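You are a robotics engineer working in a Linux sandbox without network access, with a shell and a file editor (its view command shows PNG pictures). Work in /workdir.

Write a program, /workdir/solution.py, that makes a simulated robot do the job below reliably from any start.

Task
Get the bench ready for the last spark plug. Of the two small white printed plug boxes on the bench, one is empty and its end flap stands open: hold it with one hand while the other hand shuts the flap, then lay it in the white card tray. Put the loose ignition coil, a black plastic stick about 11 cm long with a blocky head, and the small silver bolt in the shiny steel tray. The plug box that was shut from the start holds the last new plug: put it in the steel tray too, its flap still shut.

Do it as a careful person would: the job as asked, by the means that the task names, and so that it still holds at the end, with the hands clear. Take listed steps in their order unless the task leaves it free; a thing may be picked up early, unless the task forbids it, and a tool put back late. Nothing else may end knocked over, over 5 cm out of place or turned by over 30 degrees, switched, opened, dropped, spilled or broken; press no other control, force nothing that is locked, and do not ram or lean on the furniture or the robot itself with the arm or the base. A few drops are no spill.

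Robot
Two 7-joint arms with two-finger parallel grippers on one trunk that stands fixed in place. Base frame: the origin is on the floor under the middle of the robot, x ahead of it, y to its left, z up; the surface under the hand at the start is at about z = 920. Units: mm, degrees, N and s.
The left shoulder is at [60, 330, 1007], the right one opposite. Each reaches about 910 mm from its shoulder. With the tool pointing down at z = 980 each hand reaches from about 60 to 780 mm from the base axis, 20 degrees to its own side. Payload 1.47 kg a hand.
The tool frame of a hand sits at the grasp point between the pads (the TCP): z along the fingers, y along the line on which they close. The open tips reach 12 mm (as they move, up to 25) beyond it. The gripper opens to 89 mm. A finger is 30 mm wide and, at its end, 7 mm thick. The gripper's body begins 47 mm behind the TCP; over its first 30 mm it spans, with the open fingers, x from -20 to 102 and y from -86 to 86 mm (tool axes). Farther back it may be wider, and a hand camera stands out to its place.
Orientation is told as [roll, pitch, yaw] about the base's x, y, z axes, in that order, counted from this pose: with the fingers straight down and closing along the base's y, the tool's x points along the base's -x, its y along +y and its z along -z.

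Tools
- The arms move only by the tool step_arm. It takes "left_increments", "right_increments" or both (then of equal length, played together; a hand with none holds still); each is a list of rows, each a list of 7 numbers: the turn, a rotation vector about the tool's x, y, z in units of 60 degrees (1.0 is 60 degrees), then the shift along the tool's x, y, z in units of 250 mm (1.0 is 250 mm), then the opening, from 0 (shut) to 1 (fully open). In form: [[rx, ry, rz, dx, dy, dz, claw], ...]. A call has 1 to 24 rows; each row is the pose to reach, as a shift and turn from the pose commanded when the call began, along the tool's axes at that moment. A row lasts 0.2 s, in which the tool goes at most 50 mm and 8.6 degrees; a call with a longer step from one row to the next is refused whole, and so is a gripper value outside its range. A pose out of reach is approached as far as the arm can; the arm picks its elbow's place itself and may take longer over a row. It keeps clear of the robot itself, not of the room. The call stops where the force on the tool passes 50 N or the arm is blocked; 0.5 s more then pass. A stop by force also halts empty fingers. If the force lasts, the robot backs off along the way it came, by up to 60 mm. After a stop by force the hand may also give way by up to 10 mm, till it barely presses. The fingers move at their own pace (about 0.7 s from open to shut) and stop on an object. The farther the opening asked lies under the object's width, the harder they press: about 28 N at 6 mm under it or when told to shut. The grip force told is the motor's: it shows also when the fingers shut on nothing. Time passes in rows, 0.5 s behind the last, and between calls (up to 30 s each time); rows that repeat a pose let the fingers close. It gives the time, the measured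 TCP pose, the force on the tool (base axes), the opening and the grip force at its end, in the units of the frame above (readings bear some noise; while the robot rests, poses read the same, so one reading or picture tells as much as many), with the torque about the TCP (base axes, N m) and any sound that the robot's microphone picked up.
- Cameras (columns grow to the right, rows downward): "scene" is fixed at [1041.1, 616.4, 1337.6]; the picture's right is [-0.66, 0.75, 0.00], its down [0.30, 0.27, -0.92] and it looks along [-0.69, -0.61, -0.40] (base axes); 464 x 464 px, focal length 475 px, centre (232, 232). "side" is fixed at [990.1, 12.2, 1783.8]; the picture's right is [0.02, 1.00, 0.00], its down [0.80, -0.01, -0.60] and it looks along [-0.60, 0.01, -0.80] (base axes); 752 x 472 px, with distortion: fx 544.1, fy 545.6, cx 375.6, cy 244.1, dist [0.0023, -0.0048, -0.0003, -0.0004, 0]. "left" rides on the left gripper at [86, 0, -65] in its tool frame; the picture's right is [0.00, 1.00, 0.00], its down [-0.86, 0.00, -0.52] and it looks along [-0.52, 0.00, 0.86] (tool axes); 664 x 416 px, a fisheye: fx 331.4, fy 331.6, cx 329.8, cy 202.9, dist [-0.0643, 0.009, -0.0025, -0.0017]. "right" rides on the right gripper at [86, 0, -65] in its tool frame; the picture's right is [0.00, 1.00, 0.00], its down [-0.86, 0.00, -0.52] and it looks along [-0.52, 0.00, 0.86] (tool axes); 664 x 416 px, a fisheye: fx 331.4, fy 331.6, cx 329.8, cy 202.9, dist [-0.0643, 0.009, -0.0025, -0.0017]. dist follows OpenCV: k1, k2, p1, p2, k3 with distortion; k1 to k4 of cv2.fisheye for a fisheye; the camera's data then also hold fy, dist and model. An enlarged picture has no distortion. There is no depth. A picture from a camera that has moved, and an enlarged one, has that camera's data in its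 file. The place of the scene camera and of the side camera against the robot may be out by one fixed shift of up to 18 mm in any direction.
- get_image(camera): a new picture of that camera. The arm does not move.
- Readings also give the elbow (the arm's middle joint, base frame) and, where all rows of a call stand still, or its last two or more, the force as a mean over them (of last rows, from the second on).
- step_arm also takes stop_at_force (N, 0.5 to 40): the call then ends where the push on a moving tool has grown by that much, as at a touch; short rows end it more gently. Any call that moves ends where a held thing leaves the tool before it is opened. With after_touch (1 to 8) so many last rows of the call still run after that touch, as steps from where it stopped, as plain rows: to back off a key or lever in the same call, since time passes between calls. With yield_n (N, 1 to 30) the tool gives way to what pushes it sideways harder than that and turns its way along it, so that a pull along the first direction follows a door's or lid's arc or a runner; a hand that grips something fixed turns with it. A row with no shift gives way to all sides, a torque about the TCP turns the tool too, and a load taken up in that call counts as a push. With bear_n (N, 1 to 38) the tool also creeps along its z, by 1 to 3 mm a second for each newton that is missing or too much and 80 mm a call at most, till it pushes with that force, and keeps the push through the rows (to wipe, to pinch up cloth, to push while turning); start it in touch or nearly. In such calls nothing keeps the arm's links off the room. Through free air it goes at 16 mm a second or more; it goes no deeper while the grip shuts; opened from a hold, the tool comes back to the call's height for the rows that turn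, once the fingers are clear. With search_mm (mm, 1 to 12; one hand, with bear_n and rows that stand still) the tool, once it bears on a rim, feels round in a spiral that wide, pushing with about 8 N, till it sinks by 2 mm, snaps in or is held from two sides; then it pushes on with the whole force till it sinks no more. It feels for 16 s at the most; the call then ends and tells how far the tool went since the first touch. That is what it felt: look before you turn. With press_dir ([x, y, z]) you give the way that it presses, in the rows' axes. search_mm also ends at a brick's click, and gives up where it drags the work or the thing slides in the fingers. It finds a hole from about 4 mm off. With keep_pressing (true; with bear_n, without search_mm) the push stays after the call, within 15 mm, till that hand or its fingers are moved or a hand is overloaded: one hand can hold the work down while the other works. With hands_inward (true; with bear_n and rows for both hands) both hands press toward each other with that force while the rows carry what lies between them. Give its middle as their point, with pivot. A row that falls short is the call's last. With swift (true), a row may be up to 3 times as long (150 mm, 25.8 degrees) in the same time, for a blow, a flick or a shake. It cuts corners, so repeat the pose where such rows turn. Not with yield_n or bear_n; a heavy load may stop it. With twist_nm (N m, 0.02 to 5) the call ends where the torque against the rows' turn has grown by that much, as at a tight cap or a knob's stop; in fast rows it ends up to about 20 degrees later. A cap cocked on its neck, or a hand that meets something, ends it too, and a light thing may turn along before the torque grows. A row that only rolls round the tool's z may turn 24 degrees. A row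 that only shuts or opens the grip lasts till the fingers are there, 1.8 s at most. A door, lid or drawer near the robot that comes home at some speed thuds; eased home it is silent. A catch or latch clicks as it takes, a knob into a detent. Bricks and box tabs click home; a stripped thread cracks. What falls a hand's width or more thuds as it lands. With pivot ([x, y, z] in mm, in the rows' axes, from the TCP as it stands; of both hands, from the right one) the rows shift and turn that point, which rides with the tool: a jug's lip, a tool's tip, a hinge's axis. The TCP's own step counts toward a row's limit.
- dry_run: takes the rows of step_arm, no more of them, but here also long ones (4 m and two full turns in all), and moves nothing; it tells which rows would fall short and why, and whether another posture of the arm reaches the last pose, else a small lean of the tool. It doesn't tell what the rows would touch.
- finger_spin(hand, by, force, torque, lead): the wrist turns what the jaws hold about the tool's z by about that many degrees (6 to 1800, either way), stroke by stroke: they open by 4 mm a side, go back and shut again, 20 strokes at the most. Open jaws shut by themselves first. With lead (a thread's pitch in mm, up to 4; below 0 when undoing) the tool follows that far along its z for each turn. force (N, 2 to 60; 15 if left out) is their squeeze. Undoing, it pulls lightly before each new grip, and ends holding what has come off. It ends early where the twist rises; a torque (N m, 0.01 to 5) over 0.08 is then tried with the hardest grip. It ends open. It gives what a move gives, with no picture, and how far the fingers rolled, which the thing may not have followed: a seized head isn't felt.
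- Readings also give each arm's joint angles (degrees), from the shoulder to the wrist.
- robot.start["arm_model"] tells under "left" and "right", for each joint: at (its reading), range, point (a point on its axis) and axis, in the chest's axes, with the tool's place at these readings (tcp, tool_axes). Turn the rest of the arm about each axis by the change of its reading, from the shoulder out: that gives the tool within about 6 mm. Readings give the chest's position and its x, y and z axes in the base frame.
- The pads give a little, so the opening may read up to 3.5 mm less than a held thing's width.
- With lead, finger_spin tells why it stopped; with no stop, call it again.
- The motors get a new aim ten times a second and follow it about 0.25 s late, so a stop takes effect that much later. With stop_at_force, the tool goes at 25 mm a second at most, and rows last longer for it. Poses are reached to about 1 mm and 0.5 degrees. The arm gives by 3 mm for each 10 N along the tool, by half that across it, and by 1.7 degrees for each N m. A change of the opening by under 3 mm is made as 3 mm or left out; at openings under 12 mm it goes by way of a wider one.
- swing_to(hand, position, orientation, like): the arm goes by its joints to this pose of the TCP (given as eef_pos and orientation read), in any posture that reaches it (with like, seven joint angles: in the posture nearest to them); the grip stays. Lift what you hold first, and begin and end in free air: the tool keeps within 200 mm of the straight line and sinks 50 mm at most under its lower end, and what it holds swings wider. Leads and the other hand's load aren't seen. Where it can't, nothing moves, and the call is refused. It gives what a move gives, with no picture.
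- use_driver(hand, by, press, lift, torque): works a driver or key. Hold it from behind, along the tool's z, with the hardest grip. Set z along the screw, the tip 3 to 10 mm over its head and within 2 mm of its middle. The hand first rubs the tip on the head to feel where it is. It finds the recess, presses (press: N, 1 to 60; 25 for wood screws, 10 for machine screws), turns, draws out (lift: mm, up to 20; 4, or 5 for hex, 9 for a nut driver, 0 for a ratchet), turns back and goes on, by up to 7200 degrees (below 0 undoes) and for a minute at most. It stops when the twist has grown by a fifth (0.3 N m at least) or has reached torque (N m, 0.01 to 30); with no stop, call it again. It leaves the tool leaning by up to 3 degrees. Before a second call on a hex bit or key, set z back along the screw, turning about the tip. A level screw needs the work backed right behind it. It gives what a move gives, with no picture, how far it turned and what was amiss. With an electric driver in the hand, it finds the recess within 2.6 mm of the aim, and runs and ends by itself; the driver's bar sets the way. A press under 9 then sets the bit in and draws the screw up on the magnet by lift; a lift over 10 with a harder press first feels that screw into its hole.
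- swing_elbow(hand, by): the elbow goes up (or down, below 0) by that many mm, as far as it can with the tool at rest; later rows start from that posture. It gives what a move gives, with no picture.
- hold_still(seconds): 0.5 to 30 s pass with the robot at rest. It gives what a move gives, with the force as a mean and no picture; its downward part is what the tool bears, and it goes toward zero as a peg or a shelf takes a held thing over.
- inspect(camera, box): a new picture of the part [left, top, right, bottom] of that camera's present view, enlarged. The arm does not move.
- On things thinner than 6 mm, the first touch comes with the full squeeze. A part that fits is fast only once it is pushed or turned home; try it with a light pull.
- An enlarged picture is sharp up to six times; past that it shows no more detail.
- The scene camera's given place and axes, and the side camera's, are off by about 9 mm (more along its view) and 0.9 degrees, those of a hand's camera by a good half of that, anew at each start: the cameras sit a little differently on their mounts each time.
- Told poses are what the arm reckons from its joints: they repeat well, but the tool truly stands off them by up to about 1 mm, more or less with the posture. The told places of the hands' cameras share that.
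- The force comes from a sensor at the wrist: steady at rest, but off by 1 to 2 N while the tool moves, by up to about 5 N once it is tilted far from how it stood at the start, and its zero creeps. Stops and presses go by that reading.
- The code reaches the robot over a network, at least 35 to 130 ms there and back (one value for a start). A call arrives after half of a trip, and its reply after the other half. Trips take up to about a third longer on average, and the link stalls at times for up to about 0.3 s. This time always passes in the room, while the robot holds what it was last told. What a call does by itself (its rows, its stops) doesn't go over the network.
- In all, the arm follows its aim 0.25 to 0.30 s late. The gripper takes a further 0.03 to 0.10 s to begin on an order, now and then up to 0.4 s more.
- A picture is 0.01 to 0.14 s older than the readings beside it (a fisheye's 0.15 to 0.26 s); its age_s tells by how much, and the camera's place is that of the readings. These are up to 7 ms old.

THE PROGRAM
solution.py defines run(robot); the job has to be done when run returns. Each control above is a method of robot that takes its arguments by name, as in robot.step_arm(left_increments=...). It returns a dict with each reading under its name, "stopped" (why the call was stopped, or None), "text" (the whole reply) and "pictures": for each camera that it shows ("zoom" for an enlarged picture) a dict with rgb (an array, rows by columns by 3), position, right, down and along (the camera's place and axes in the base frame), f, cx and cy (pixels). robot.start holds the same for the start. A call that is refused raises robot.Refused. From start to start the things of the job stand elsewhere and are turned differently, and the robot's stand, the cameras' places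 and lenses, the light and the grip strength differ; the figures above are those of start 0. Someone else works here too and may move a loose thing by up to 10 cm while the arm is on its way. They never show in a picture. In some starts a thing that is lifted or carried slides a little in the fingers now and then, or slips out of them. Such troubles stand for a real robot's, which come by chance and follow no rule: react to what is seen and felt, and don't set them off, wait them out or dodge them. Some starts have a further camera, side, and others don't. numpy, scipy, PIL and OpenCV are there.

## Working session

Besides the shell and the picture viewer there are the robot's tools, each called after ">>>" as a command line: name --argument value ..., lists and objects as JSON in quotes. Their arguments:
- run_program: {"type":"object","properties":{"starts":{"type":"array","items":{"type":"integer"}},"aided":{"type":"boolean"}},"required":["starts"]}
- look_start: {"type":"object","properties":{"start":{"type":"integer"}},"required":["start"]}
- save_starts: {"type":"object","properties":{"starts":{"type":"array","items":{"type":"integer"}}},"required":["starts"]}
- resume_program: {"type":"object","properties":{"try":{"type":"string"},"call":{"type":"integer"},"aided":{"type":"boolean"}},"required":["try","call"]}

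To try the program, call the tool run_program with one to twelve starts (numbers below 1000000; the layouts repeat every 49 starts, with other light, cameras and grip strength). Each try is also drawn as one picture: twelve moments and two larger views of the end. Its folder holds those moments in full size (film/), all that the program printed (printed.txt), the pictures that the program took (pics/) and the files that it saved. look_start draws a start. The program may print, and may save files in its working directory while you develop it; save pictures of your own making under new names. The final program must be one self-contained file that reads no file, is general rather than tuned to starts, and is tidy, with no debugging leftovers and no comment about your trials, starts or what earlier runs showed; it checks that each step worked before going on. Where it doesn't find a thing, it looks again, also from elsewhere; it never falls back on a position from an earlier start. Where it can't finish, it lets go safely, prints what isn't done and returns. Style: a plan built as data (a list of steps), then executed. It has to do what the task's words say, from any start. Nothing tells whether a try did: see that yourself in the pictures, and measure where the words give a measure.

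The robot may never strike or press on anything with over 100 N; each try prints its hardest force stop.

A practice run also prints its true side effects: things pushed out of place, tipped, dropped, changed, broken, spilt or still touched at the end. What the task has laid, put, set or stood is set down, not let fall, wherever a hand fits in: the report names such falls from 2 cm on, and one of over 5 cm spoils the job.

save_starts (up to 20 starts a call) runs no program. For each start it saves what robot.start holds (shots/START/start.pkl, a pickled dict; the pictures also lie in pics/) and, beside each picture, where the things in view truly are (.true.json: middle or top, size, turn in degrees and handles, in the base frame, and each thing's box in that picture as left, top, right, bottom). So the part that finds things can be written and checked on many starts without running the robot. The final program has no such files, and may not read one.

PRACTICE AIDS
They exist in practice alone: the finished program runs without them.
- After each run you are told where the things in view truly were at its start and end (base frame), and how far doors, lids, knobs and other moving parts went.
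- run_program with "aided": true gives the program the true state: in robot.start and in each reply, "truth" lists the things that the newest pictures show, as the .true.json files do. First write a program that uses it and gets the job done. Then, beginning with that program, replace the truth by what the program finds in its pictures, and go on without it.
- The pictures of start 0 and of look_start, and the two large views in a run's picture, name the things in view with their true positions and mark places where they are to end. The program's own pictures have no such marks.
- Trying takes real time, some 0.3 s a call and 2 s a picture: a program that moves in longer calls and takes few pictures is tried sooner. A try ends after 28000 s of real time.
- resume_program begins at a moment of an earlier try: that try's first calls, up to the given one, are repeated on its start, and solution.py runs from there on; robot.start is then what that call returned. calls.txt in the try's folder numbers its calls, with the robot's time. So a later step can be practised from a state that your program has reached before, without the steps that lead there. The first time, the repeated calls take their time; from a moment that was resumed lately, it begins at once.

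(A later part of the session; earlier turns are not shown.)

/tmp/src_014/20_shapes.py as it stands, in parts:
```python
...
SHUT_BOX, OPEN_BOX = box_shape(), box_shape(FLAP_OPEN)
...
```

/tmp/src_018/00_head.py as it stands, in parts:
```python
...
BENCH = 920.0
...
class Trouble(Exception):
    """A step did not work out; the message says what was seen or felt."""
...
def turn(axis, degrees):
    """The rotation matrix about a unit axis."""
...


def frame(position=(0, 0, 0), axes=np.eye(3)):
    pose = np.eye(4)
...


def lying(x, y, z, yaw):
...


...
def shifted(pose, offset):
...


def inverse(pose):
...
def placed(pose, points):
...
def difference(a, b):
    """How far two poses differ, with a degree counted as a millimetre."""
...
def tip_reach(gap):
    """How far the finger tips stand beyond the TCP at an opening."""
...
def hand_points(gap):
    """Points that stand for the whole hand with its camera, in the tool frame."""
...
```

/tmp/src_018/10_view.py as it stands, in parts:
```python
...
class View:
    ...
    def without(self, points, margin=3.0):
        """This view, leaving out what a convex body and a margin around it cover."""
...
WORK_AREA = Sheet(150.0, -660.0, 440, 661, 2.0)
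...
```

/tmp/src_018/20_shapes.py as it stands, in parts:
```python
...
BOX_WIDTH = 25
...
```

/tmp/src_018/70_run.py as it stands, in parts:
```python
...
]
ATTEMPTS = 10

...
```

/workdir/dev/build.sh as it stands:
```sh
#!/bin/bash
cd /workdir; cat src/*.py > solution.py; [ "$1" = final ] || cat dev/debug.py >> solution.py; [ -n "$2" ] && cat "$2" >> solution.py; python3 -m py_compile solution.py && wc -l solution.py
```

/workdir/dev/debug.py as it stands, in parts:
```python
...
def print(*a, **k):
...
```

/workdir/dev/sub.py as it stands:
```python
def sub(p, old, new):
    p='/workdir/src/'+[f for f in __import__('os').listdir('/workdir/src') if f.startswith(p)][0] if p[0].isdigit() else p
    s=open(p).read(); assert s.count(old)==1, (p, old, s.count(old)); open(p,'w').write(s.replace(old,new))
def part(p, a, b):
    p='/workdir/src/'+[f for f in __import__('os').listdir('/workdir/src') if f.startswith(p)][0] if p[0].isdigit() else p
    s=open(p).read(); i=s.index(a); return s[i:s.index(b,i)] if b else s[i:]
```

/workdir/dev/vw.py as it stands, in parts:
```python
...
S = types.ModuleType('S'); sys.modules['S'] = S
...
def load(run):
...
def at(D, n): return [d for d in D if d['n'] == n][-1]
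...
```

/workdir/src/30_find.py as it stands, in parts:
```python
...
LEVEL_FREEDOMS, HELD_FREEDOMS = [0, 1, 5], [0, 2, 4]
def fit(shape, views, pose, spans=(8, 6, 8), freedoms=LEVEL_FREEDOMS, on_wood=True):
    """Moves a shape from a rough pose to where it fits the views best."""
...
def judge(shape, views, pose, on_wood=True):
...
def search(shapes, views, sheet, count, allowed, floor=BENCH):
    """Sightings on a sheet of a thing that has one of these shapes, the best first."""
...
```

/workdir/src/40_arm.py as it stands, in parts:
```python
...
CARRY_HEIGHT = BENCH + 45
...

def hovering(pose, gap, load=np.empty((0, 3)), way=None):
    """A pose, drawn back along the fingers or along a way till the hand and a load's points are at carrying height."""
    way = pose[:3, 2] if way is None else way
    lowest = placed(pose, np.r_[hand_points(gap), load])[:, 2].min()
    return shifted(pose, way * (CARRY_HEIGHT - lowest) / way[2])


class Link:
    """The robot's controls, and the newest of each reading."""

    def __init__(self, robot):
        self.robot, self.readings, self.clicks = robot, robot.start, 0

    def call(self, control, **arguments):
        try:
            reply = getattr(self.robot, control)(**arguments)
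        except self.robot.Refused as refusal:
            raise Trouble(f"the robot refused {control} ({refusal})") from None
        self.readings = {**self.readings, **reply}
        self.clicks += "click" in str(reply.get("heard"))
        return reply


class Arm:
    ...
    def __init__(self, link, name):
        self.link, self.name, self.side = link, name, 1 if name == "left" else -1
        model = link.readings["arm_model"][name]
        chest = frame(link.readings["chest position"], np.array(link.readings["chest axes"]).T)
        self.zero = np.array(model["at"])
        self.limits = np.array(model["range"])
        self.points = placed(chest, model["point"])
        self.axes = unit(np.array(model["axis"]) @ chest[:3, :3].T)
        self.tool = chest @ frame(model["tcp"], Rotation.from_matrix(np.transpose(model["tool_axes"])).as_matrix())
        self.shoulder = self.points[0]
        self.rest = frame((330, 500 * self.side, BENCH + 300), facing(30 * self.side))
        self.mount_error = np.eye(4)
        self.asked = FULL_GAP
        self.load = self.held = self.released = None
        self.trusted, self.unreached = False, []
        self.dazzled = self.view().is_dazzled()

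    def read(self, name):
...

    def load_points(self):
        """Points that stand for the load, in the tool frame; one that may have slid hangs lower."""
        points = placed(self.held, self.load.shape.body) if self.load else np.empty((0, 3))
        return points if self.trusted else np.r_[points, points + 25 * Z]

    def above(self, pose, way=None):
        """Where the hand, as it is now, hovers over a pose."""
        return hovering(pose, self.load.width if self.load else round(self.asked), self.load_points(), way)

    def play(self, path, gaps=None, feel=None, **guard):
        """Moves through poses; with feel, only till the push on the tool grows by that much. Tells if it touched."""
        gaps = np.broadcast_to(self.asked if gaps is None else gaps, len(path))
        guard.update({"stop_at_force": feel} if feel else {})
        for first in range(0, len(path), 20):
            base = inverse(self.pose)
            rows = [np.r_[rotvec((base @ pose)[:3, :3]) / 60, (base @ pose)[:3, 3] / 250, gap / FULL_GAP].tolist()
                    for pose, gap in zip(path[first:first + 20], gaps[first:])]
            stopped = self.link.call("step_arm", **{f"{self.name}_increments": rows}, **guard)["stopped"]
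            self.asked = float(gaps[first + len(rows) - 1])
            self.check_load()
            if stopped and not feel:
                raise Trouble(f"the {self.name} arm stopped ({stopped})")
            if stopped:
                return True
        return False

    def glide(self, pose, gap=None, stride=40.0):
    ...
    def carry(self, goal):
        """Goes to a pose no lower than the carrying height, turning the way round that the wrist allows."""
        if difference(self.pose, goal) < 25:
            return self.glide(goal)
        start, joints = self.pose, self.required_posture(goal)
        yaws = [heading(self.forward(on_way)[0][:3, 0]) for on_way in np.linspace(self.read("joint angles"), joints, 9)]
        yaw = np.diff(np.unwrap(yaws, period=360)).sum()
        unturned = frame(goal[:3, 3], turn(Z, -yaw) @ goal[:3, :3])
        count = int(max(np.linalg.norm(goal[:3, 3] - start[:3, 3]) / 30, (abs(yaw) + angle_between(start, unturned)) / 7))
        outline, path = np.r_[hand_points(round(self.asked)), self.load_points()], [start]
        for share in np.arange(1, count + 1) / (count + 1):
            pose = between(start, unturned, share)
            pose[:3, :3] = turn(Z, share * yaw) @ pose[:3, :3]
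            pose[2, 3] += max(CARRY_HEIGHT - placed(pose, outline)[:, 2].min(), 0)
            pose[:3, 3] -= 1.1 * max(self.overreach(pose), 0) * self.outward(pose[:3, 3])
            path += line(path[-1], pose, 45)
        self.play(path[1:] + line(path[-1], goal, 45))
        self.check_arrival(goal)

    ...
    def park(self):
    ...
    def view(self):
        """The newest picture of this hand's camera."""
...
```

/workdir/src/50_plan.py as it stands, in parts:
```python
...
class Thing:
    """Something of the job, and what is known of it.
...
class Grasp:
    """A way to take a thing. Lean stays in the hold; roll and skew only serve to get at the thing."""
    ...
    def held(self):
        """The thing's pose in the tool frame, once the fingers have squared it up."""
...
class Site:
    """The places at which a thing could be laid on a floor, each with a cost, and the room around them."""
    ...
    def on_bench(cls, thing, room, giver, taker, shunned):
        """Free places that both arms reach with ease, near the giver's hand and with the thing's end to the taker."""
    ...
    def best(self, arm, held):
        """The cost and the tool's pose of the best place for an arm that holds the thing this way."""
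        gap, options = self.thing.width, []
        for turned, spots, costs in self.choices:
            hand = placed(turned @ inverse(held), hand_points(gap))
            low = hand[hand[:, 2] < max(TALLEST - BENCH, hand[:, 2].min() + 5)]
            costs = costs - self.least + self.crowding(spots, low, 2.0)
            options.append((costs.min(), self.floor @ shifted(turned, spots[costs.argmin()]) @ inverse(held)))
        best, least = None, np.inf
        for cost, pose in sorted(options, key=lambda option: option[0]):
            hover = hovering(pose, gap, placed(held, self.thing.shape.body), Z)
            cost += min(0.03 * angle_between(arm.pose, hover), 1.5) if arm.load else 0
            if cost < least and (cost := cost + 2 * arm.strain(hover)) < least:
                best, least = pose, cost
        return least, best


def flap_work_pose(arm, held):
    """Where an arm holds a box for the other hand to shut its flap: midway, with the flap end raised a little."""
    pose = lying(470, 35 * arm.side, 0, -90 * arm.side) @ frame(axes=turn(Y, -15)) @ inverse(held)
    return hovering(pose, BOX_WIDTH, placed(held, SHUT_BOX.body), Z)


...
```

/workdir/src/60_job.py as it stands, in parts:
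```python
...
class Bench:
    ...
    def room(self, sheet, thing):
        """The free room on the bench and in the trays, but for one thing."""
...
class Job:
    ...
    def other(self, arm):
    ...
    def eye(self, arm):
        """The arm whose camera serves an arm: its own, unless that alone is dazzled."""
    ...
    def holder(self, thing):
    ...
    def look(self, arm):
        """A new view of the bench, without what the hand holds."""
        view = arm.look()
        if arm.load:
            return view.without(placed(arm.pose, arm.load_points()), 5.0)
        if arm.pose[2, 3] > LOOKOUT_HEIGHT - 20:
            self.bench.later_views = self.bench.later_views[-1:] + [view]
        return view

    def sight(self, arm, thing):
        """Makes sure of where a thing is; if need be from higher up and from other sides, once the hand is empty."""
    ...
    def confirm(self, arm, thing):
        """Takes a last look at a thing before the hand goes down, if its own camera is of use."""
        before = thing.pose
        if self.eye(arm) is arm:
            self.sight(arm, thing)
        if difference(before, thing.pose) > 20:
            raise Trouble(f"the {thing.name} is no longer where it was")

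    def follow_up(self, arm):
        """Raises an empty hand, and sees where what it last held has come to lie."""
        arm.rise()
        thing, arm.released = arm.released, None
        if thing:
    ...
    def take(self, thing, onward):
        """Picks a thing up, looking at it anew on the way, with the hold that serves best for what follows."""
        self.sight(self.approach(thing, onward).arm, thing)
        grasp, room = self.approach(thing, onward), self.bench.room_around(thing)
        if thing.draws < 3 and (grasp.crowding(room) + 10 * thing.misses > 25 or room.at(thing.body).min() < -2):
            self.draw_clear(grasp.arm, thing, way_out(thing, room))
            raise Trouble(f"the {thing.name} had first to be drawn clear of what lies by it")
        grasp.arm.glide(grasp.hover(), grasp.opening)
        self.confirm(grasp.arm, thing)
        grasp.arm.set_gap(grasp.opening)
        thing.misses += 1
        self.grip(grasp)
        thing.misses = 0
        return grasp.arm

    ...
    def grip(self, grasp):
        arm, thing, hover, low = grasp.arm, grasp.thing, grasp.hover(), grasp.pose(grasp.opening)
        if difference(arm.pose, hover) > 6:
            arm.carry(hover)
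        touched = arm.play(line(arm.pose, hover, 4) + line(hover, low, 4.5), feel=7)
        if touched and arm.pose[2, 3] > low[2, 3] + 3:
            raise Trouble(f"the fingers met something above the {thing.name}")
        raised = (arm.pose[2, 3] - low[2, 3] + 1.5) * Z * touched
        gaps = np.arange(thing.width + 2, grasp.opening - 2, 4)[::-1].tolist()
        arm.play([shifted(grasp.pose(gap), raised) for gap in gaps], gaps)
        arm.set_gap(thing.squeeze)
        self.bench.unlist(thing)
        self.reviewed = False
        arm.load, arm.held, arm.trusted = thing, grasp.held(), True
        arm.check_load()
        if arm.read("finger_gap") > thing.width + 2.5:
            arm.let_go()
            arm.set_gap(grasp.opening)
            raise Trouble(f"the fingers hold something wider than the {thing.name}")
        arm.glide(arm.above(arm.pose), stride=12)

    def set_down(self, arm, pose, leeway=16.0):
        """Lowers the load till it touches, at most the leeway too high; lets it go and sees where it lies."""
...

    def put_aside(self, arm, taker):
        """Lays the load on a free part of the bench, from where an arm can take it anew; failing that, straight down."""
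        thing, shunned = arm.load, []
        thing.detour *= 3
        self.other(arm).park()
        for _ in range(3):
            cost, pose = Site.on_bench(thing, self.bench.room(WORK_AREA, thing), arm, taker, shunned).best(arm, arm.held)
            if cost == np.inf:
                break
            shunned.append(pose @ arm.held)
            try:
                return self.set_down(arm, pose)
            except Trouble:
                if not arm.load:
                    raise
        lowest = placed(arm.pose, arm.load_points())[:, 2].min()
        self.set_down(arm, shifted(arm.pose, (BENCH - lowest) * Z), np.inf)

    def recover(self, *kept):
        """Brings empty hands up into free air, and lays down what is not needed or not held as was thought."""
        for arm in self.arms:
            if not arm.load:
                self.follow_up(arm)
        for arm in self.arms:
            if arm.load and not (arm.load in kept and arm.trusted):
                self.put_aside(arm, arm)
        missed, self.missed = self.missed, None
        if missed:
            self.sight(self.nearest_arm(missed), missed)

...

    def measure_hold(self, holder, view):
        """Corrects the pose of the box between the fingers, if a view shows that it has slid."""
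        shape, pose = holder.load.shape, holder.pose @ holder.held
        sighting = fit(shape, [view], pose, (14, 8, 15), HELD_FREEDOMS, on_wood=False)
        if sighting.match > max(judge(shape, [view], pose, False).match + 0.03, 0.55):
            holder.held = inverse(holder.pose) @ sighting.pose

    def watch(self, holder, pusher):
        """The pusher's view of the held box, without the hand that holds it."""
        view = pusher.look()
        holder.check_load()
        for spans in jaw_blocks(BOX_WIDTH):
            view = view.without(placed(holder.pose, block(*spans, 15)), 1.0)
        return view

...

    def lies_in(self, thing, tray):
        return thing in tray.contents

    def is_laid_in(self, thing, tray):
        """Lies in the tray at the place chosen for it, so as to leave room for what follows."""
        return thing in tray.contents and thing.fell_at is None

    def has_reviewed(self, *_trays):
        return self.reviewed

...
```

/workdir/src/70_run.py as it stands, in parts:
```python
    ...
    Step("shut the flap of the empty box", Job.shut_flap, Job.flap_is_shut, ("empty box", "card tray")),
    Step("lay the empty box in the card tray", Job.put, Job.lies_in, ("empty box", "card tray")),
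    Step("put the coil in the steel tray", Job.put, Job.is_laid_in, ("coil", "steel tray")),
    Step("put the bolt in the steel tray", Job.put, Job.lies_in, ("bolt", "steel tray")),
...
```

```bash
cd /workdir; cat > dev/held.py <<'EOF'
import sys,os; sys.path.insert(0,'dev')
from vw import *
TN = {'empty box': 'number 1 plug box', 'full box': 'number 3 plug box', 'coil': 'ignition coil', 'bolt': 'coil bolt'}
for run in sorted(r for a in sys.argv[1:] for r in os.listdir('runs') if r.startswith(a)):
    try: D=load(run)
    except Exception: continue
    out=[]
    for d in D:
        if d.get('load') and d['truth'].get(TN[d['load']]):
            t=d['truth'].get(TN[d['load']]); p=d['tool']@d['held']
            e=S.placed(S.inverse(p),t['centre']); foot=t['foot_top_z'][0]-(p[2,3]-{'coil':13,'bolt':5.5}.get(d['load'],12.5))
            if abs(e[2])>2.9 or foot<-3.5: out.append(f"{d['n']} {d['load'][:5]} {e.round(0).astype(int).tolist()} t{t['tilt']:.0f} foot{foot:.0f}")
    slips=[l.split(':')[-1].strip()[4:10] for l in open(f'runs/{run}/printed.txt') if 'between' in l]
    if out or slips: print(run,' | '.join(out), slips)
EOF
python3 dev/held.py 01 02
```

```text
012_start0 32 empty [0, 0, 1] t15 foot-12 | 36 empty [0, 0, 1] t15 foot-12 | 42 empty [0, 0, 1] t15 foot-12 []
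013_start0 32 empty [0, 0, 0] t15 foot-12 | 36 empty [0, 0, 0] t15 foot-12 | 42 empty [0, 0, 0] t15 foot-12 | 73 coil [1, -9, -2] t97 foot-7 []
014_start11 34 empty [0, 0, 1] t15 foot-11 | 38 empty [0, 1, -1] t15 foot-14 | 44 empty [1, 0, -1] t15 foot-13 | 50 empty [1, 0, -1] t16 foot-13 | 54 empty [2, 0, -2] t16 foot-14 | 60 empty [0, 0, -1] t16 foot-13 | 66 empty [0, 0, -1] t15 foot-13 | 70 empty [1, 0, -1] t15 foot-14 | 76 empty [-1, 0, -1] t15 foot-14 | 82 empty [-1, 0, -1] t15 foot-13 | 86 empty [0, 0, -1] t15 foot-13 | 92 empty [1, 0, -1] t15 foot-14 | 299 coil [-2, -10, -4] t89 foot-11 | 305 coil [4, -10, -12] t89 foot-18 | 308 coil [8, -10, -16] t89 foot-22 | 311 coil [0, -10, -10] t89 foot-17 | 317 coil [4, -10, -13] t89 foot-19 | 322 coil [4, -10, -13] t89 foot-19 | 325 coil [-1, -10, -4] t83 foot-16 | 328 coil [-4, -10, -2] t82 foot-15 | 391 full  [1, -1, -4] t5 foot-5 | 397 full  [1, 0, -4] t9 foot-12 | 402 full  [0, 0, -4] t12 foot-15 | 405 full  [1, 0, -1] t8 foot-8 | 408 full  [0, 0, -1] t6 foot-6 | 411 full  [0, 0, -1] t4 foot-5 | 414 full  [0, 0, 0] t4 foot-4 | 417 full  [0, 0, -2] t8 foot-8 ['empty ']
014_start22 32 empty [0, 1, -1] t15 foot-13 | 36 empty [0, 1, 0] t15 foot-13 | 42 empty [0, 1, 0] t15 foot-13 | 107 coil [-1, -9, -3] t89 foot-8 | 113 coil [1, -10, -9] t87 foot-17 | 118 coil [3, -9, -10] t87 foot-18 | 124 coil [3, -10, -10] t86 foot-18 | 206 full  [-1, -1, -1] t4 foot-4 []
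014_start32 52 empty [0, 0, 0] t15 foot-13 | 56 empty [0, 0, 0] t15 foot-13 | 62 empty [0, 0, 0] t15 foot-13 | 89 coil [-3, -10, -2] t89 foot-6 | 95 coil [1, -10, -9] t88 foot-14 | 100 coil [3, -10, -10] t87 foot-16 | 103 coil [3, -10, -12] t89 foot-16 | 108 coil [3, -10, -10] t87 foot-16 | 114 coil [3, -9, -10] t87 foot-16 | 134 bolt [2, -1, 0] t81 foot-4 []
014_start4 40 empty [0, 0, 1] t15 foot-12 | 44 empty [-1, 0, 2] t15 foot-12 | 50 empty [0, 0, 1] t16 foot-12 | 77 coil [-3, -10, -1] t89 foot-5 | 83 coil [-3, -10, -8] t89 foot-12 | 86 coil [3, -10, -11] t90 foot-14 | 89 coil [-11, -10, -3] t74 foot-20 | 92 coil [1, -10, -10] t89 foot-13 | 95 coil [1, -9, -10] t90 foot-13 | 98 coil [-12, -9, -9] t75 foot-25 | 101 coil [-12, -9, -9] t74 foot-25 | 106 coil [-12, -10, -12] t83 foot-23 | 111 coil [-13, -10, -12] t84 foot-22 | 114 coil [-4, -9, -3] t72 foot-23 | 117 coil [-7, -9, 5] t65 foot-21 | 120 coil [-6, -9, 7] t68 foot-16 | 123 coil [-6, -9, 5] t66 foot-20 | 126 coil [-7, -9, 11] t69 foot-11 ['coil i']
014_start46 32 empty [0, -1, -3] t11 foot-12 | 36 empty [0, -1, -3] t11 foot-12 | 42 empty [1, -1, -3] t11 foot-13 | 48 empty [0, 1, -3] t5 foot-8 | 73 coil [-4, -8, -7] t92 foot-17 | 79 coil [-2, -9, -7] t87 foot-18 | 82 coil [-1, -9, -13] t95 foot-26 | 87 coil [-2, -9, -11] t88 foot-21 | 93 coil [-1, -9, -11] t87 foot-21 | 96 coil [2, -9, -16] t95 foot-28 | 99 coil [3, -8, -12] t88 foot-22 | 105 coil [-1, -9, -11] t87 foot-21 | 153 full  [0, 0, 3] t4 foot-0 | 156 full  [1, 0, 7] t4 foot3 | 165 full  [0, 0, 6] t1 foot5 | 170 full  [1, -1, 5] t3 foot1 | 175 full  [1, 0, 0] t11 foot-8 ['coil i']
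014_start8  ['coil i']
015_start22 93 coil [-1, -10, -2] t89 foot-9 []
015_start8 75 coil [-2, -9, -3] t89 foot-6 | 95 bolt [2, 0, 1] t81 foot-4 []
016_start102 74 coil [1, -10, -3] t89 foot-7 | 94 bolt [1, -1, 0] t82 foot-4 []
016_start103 76 coil [2, -10, -3] t88 foot-7 []
016_start104 94 bolt [1, 1, 1] t81 foot-4 []
016_start105 93 bolt [1, 0, 0] t81 foot-4 []
016_start107 74 coil [1, -10, -1] t89 foot-5 []
016_start108 73 coil [0, -10, -3] t90 foot-6 | 93 bolt [1, -1, 1] t81 foot-4 []
016_start109 74 coil [1, -9, -3] t88 foot-10 []
016_start111 101 bolt [2, 0, 1] t81 foot-4 | 122 full  [-1, 0, -3] t0 foot-3 []
016_start112 76 coil [0, -10, -2] t91 foot-6 []
016_start113 161 bolt [2, 1, 0] t82 foot-4 ['empty ', 'coil i']
016_start114 76 coil [0, -11, -1] t88 foot-5 | 96 bolt [2, -1, 0] t82 foot-4 []
016_start115 51 empty [1, 0, -2] t2 foot-5 | 81 coil [1, -10, -1] t89 foot-5 | 106 bolt [0, 0, 0] t80 foot-4 []
017_start116 120 coil [3, 8, -11] t105 foot-30 | 123 coil [5, 9, -18] t115 foot-44 ['empty ', 'coil i', 'coil i', 'bolt i', 'bolt i', 'full b']
017_start117 98 coil [1, -10, -4] t89 foot-11 ['empty ', 'coil i', 'bolt i', 'full b']
017_start118 62 empty [20, -1, -24] t26 foot-45 []
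017_start119 102 empty [11, -1, 16] t23 foot1 | 132 coil [-1, -10, -1] t89 foot-4 | 377 full  [-2, 0, -7] t2 foot-9 ['empty ', 'coil i', 'bolt i', 'full b']
017_start121 96 coil [-3, -10, -2] t88 foot-6 ['empty ', 'coil i', 'bolt i']
017_start122 111 coil [6, -10, 18] t68 foot-1 | 350 full  [0, 0, 15] t15 foot10 ['empty ', 'coil i', 'bolt i', 'bolt i', 'full b']
018_start14 114 coil [0, -10, -2] t89 foot-6 | 151 coil [1, 8, -8] t89 foot-17 ['empty ', 'coil i', 'coil i', 'bolt i', 'full b']
018_start2 110 coil [-1, -10, -3] t92 foot-8 | 161 coil [1, 0, 12] t87 foot-2 | 201 bolt [0, -1, 1] t80 foot-4 ['empty ', 'coil i', 'bolt i', 'full b']
018_start6 58 empty [2, 0, -3] t3 foot-6 | 203 full  [0, 0, -3] t5 foot-8 ['coil i', 'coil i', 'bolt i', 'full b']
018_start7 111 coil [1, -9, -5] t89 foot-14 | 136 bolt [-1, 0, 0] t82 foot-4 ['empty ', 'coil i', 'bolt i', 'full b']
019_start123 87 coil [-2, -10, -5] t88 foot-15 | 128 full  [0, 0, -2] t2 foot-5 []
019_start124 80 coil [0, -9, -2] t91 foot-7 []
019_start125 80 coil [2, -9, -2] t88 foot-6 []
019_start126 116 bolt [2, 0, 0] t82 foot-4 | 138 full  [1, 1, -22] t8 foot-30 | 141 full  [2, 0, -22] t8 foot-30 | 144 full  [1, 1, -22] t8 foot-29 | 147 full  [1, 0, -22] t8 foot-29 | 150 full  [1, 1, -22] t8 foot-29 | 153 full  [2, 1, -22] t8 foot-29 | 386 full  [-3, 0, -25] t23 foot-44 ['coil i', 'full b', 'full b']
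019_start127 91 coil [-2, -9, -1] t89 foot-5 []
019_start128 87 coil [0, -10, -2] t89 foot-6 | 129 full  [1, 0, -2] t1 foot-4 []
019_start129 129 coil [0, -11, -2] t91 foot-6 ['empty ', 'empty ']
019_start17 79 coil [-3, -10, -1] t88 foot-6 | 100 bolt [1, -1, 0] t81 foot-4 []
019_start27 89 coil [2, -9, -2] t88 foot-5 | 110 bolt [1, 0, 0] t81 foot-5 []
019_start30 57 empty [-1, -1, -4] t4 foot-8 | 80 coil [1, -10, -2] t89 foot-6 []
019_start38 80 coil [2, -10, -3] t89 foot-9 | 100 bolt [3, 0, -1] t81 foot-4 []
020_start126  ['empty ', 'empty ', 'empty ', 'coil i']
020_start129 59 empty [5, 0, -3] t6 foot-9 | 82 coil [1, -9, -2] t90 foot-6 []
```

```bash
cd /workdir; python3 - <<'EOF'
exec(open('dev/sub.py').read())
sub('40', part('40','def hovering(', '\n\nclass Link'), '''def hovering(pose, gap, load=np.empty((0, 3)), way=None):
    """A pose, drawn back along the fingers or along a way till the hand and a load's points are at carrying height."""
    way = pose[:3, 2] if way is None else way
    lowest = placed(pose, np.r_[hand_points(gap), load])[:, 2].min()
    return shifted(pose, way * (CARRY_HEIGHT - lowest) / way[2])


def sagging(held, shape):
    """The points of a held thing in the tool frame, as low as it may come to hang if it slides in the fingers."""
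    return placed(held, shape.body) + (0 if shape.small else 35) * Z
''')
sub('40', part('40','    def load_points(self):', '    def play('), '''    def load_points(self):
        """Points that stand for the load in the tool frame, with more room under one that is not held as thought."""
        return sagging(self.held, self.load.shape) + 20 * Z * (not self.trusted) if self.load else np.empty((0, 3))

    def load_body(self):
        return placed(self.pose @ self.held, self.load.shape.body)

    def above(self, pose, way=None):
        """Where the hand, as it is now, hovers over a pose."""
        return hovering(pose, self.load.width if self.load else round(self.asked), self.load_points(), way)

''')
sub('40', '''        for share in np.arange(1, count + 1) / (count + 1):
''','''        for share in np.arange(not self.load, count + 1) / (count + 1):
''')
sub('40', '''        self.trusted, self.unreached = False, []
''','''        self.trusted, self.surprises, self.unreached = False, 0, []
''')
sub('50', "hover = hovering(pose, gap, placed(held, self.thing.shape.body), Z)", "hover = hovering(pose, gap, sagging(held, self.thing.shape), Z)")
sub('50', "return hovering(pose, BOX_WIDTH, placed(held, SHUT_BOX.body), Z)", "return hovering(pose, BOX_WIDTH, sagging(held, SHUT_BOX), Z)")
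sub('60', "            return view.without(placed(arm.pose, arm.load_points()), 5.0)", "            return view.without(arm.load_body(), 5.0)")
sub('60', '''        """Takes a last look at a thing before the hand goes down, if its own camera is of use."""
        before = thing.pose
        if self.eye(arm) is arm:
            self.sight(arm, thing)
        if difference(before, thing.pose) > 20:
''','''        """Takes a last look at a thing before the hand goes down, if its own camera is of use.

        If a thing moves a second time as a load comes near, it may be the load that hangs low and pushes it.
        """
        before = thing.pose
        if self.eye(arm) is arm:
            self.sight(arm, thing)
        if difference(before, thing.pose) > 20:
            arm.surprises += 1
            arm.trusted &= arm.surprises < 2
''')
sub('60', "        arm.load, arm.held, arm.trusted = thing, grasp.held(), True\n", "        arm.load, arm.held, arm.trusted, arm.surprises = thing, grasp.held(), True, 0\n")
sub('60', "        arm.glide(arm.above(arm.pose), stride=12)\n", "        arm.glide(hovering(arm.pose, thing.width), stride=12)\n")
sub('60', part('60','    def put_aside(', '    def recover('), '''    def put_aside(self, arm, taker):
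        """Lays the load on a free part of the bench, from where an arm can take it anew, or else straight down."""
        thing, shunned = arm.load, []
        thing.detour *= 3
        self.other(arm).park()
        for _ in range(3):
            site = Site.on_bench(thing, self.bench.room(WORK_AREA, thing), arm, taker, shunned)
            cost, pose = site.best(arm, arm.held)
            if cost == np.inf:
                break
            shunned.append(pose @ arm.held)
            try:
                return self.set_down(arm, pose, 16 if arm.trusted else 50)
            except Trouble:
                if not arm.load:
                    raise
        self.set_down(arm, shifted(arm.pose, (BENCH - arm.load_body()[:, 2].min()) * Z), np.inf)

''')
sub('60', part('60','    def measure_hold(', '    def watch('), '''    def measure_hold(self, holder, view):
        """Corrects the pose of the box between the fingers, if a view shows that it has slid."""
        shape, pose = holder.load.shape, holder.pose @ holder.held
        sighting = max((fit(shape, [view], shifted(pose, -sunk * Z), (14, 8, 15), HELD_FREEDOMS, on_wood=False)
                        for sunk in (0, 16)), key=lambda sighting: sighting.match)
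        if sighting.match > max(judge(shape, [view], pose, False).match + 0.03, 0.55):
            holder.held = inverse(holder.pose) @ sighting.pose
            hold = placed(inverse(pose), holder.pose[:3, 3])[0] * X
            if (placed(pose, hold) - placed(sighting.pose, hold))[2] > 12:
                holder.trusted = False
                raise Trouble("the box has slid too far out of the fingers")

''')
sub('60', part('60','    def lies_in(', '    def has_reviewed('), '''    def lies_in(self, thing, tray):
        """A long thing that fell into its tray is to be laid there anew, as long as the fingers can get at it."""
        return thing in tray.contents and (thing.fell_at is None or thing.shape.small or thing.misses > 1)

''')
sub('70','Job.is_laid_in','Job.lies_in')
EOF
grep -n "misses\|draws" src/*.py
```

```text
src/50_plan.py:16:    `fell_at` is where it last left the fingers, unless it was set down. `misses` counts the grips that failed,
src/50_plan.py:17:    `draws` the times that it was drawn clear of something.
src/50_plan.py:32:    misses: int = 0
src/50_plan.py:33:    draws: int = 0
src/60_job.py:290:        if thing.draws < 3 and (grasp.crowding(room) + 10 * thing.misses > 25 or room.at(thing.body).min() < -2):
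src/60_job.py:296:        thing.misses += 1
src/60_job.py:298:        thing.misses = 0
src/60_job.py:308:        arm.released, thing.misses, thing.draws = thing, 0, thing.draws + 1
src/60_job.py:488:        return thing in tray.contents and (thing.fell_at is None or thing.shape.small or thing.misses > 1)
```

```bash
cd /workdir; python3 - <<'EOF'
exec(open('dev/sub.py').read())
sub('60','''            hold = placed(inverse(pose), holder.pose[:3, 3])[0] * X
            if (placed(pose, hold) - placed(sighting.pose, hold))[2] > 12:
                holder.trusted = False
                raise Trouble("the box has slid too far out of the fingers")
''','''        if placed(inverse(holder.held), tip_reach(BOX_WIDTH) * Z)[2] > 2:
            holder.trusted = False
            raise Trouble("the box has slid half out of the fingers")
''')
sub('60','''        return thing in tray.contents and (thing.fell_at is None or thing.shape.small or thing.misses > 1)
''','''        relaid = thing.fell_at is None or thing.shape.small or thing.misses + thing.draws > 2
        return thing in tray.contents and relaid
''')
sub('60','''        self.grip(grasp)
        thing.misses = 0
''','''        self.grip(grasp)
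        thing.misses = thing.draws = 0
''')
EOF
dev/build.sh; python3 - <<'EOF'
import sys; sys.path.insert(0,'/workdir/dev')
from vw import *
t=S.Thing("empty box", (S.OPEN_BOX,), 25, 20, (-28,)); t.shape=S.OPEN_BOX; t.pose=S.lying(500,0,932.5,0)
for lean in (0,10,30,-10):
  for roll in (0,24):
    g=S.Grasp(t,-28,180,lean,roll,0,16); print(lean, roll, S.placed(S.inverse(g.held()), S.tip_reach(25)*S.Z))
EOF
```

```text
1874 solution.py
0 0 [-28.    0.  -10.5]
0 24 [-28.    -0.    -2.81]
10 0 [-29.39   0.    -7.9 ]
10 24 [-28.04  -0.    -0.21]
30 0 [-29.73   0.    -3.  ]
30 24 [-25.29  -0.     4.69]
-10 0 [-26.61  -0.    -7.9 ]
-10 24 [-27.96  -0.    -0.21]
```

```bash
cd /workdir; python3 - <<'EOF'
exec(open('dev/sub.py').read())
sub('60', part('60','    def measure_hold(', '    def watch('), '''    def measure_hold(self, holder, view):
        """Corrects the pose of the box between the fingers, if a view shows that it has slid."""
        shape, held, pose = holder.load.shape, holder.held, holder.pose @ holder.held
        sighting = max((fit(shape, [view], shifted(pose, -sunk * Z), (14, 8, 15), HELD_FREEDOMS, on_wood=False)
                        for sunk in (0, 16)), key=lambda sighting: sighting.match)
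        if sighting.match > max(judge(shape, [view], pose, False).match + 0.03, 0.55):
            holder.held = inverse(holder.pose) @ sighting.pose
        if inverse(holder.held)[2, 3] > inverse(held)[2, 3] + 12:
            holder.trusted = False
            raise Trouble("the box has slid half out of the fingers")

''')
EOF
dev/build.sh; cat > dev/hold2.py <<'EOF'
"""offline: does the second hypothesis of measure_hold ever win wrongly?"""
import sys,os; sys.path.insert(0,'/workdir/dev')
from vw import *
for run in sorted(r for a in sys.argv[1:] for r in os.listdir('/workdir/runs') if r.startswith(a)):
    D=load(run); lines=[l for l in open(f'/workdir/runs/{run}/log.txt') if 'held empty' in l]
    import re
    for l in lines:
        n=int(l[1:4]); m=re.search(r'nominal \S+ \(([-\d.]+),([-\d.]+),([-\d.]+) h(-?\d+) pitch(-?\d+)',l); x,y,z,h,p=map(float,m.groups())
        pose=S.lying(x,y,z,h)@S.frame(axes=S.turn(S.Y,-p)); v=view(at(D,n))
        fs=[S.fit(S.OPEN_BOX,[v],S.shifted(pose,-s*S.Z),(14,8,15),S.HELD_FREEDOMS,on_wood=False) for s in (0,16)]
        up=S.shifted(pose,21*S.Z); gs=[S.fit(S.OPEN_BOX,[v],S.shifted(up,-s*S.Z),(14,8,15),S.HELD_FREEDOMS,on_wood=False) for s in (0,16)]
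        print(run,n,' '.join(f'{f.match:.2f} dz{f.pose[2,3]-z:.0f}' for f in fs),' | believed 21 higher:',f'{S.judge(S.OPEN_BOX,[v],up,False).match:.2f}',' '.join(f'{f.match:.2f} dz{f.pose[2,3]-z:.0f}' for f in gs))
EOF
python3 dev/hold2.py 016 019 020
```

```text
1874 solution.py
016_start102 41 0.75 dz1 0.50 dz-7  | believed 21 higher: 0.33 0.56 dz28 0.75 dz1
016_start102 51 0.77 dz0 0.61 dz-12  | believed 21 higher: 0.15 0.49 dz10 0.75 dz-1
016_start103 42 0.74 dz0 0.45 dz-15  | believed 21 higher: 0.42 0.55 dz27 0.73 dz0
016_start103 53 0.57 dz-3 0.49 dz-5  | believed 21 higher: 0.08 0.21 dz11 0.48 dz4
016_start104 41 0.80 dz-0 0.50 dz-15  | believed 21 higher: 0.38 0.57 dz10 0.80 dz-0
016_start104 52 0.44 dz-5 0.44 dz-5  | believed 21 higher: 0.05 0.18 dz13 0.40 dz-0
016_start105 41 0.75 dz-0 0.51 dz-7  | believed 21 higher: 0.36 0.52 dz12 0.75 dz-1
016_start105 51 0.28 dz-2 0.50 dz-24  | believed 21 higher: 0.04 0.19 dz12 0.30 dz-0
016_start107 42 0.71 dz-1 0.50 dz-6  | believed 21 higher: 0.33 0.48 dz22 0.71 dz-1
016_start107 52 0.60 dz-3 0.49 dz-5  | believed 21 higher: 0.08 0.27 dz11 0.57 dz2
016_start108 41 0.76 dz1 0.45 dz-11  | believed 21 higher: 0.36 0.52 dz27 0.76 dz1
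016_start108 51 0.42 dz-3 0.35 dz-15  | believed 21 higher: 0.03 0.27 dz10 0.35 dz4
016_start109 41 0.74 dz-1 0.50 dz-5  | believed 21 higher: 0.35 0.49 dz23 0.73 dz-1
016_start109 51 0.36 dz-2 0.35 dz-16  | believed 21 higher: 0.04 0.22 dz12 0.38 dz-1
016_start111 49 0.78 dz-1 0.53 dz-4  | believed 21 higher: 0.35 0.53 dz10 0.78 dz-1
016_start111 59 0.51 dz-2 0.44 dz-16  | believed 21 higher: 0.05 0.22 dz12 0.53 dz-2
016_start112 42 0.75 dz-1 0.54 dz-7  | believed 21 higher: 0.34 0.52 dz10 0.74 dz-1
016_start112 53 0.33 dz-7 0.52 dz-24  | believed 21 higher: 0.08 0.24 dz12 0.28 dz0
016_start113 42 0.75 dz-0 0.46 dz-8  | believed 21 higher: 0.41 0.54 dz15 0.75 dz-0
016_start113 66 0.37 dz-5 0.49 dz-11  | believed 21 higher: 0.06 0.29 dz12 0.38 dz-1
016_start114 42 0.74 dz0 0.45 dz-13  | believed 21 higher: 0.40 0.55 dz28 0.74 dz0
016_start114 53 0.42 dz-5 0.41 dz-27  | believed 21 higher: 0.08 0.23 dz11 0.42 dz0
016_start115 41 0.74 dz-1 0.48 dz-6  | believed 21 higher: 0.38 0.54 dz13 0.74 dz-1
016_start115 51 0.33 dz-7 0.34 dz-18  | believed 21 higher: 0.07 0.26 dz10 0.32 dz-2
019_start123 47 0.80 dz1 0.49 dz-5  | believed 21 higher: 0.33 0.57 dz13 0.80 dz1
019_start124 49 0.79 dz1 0.50 dz-5  | believed 21 higher: 0.39 0.51 dz17 0.79 dz1
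019_start125 48 0.78 dz-0 0.45 dz-13  | believed 21 higher: 0.34 0.56 dz22 0.77 dz1
019_start126 47 0.69 dz0 0.50 dz-7  | believed 21 higher: 0.34 0.52 dz27 0.70 dz0
019_start127 48 0.77 dz-1 0.51 dz-4  | believed 21 higher: 0.31 0.51 dz12 0.77 dz-1
019_start128 55 0.80 dz-5 0.81 dz-5  | believed 21 higher: 0.37 0.50 dz23 0.80 dz-5
019_start129 75 0.74 dz-1 0.53 dz-5  | believed 21 higher: 0.38 0.54 dz22 0.74 dz-1
019_start17 47 0.66 dz-1 0.49 dz-7  | believed 21 higher: 0.36 0.50 dz22 0.66 dz-1
019_start27 56 0.77 dz-1 0.56 dz-5  | believed 21 higher: 0.27 0.54 dz24 0.77 dz-1
019_start30 47 0.72 dz-0 0.44 dz-15  | believed 21 higher: 0.29 0.50 dz30 0.72 dz-0
019_start38 47 0.76 dz0 0.44 dz-4  | believed 21 higher: 0.42 0.54 dz23 0.76 dz0
020_start126 88 0.74 dz1 0.49 dz-12  | believed 21 higher: 0.35 0.53 dz12 0.73 dz1
020_start129 48 0.87 dz2 0.61 dz-2  | believed 21 higher: 0.30 0.53 dz17 0.87 dz2
```

```bash
cd /workdir; sed -i 's/^ATTEMPTS = 10/ATTEMPTS = 12/' src/70_run.py; dev/build.sh
```

```text
1874 solution.py
```

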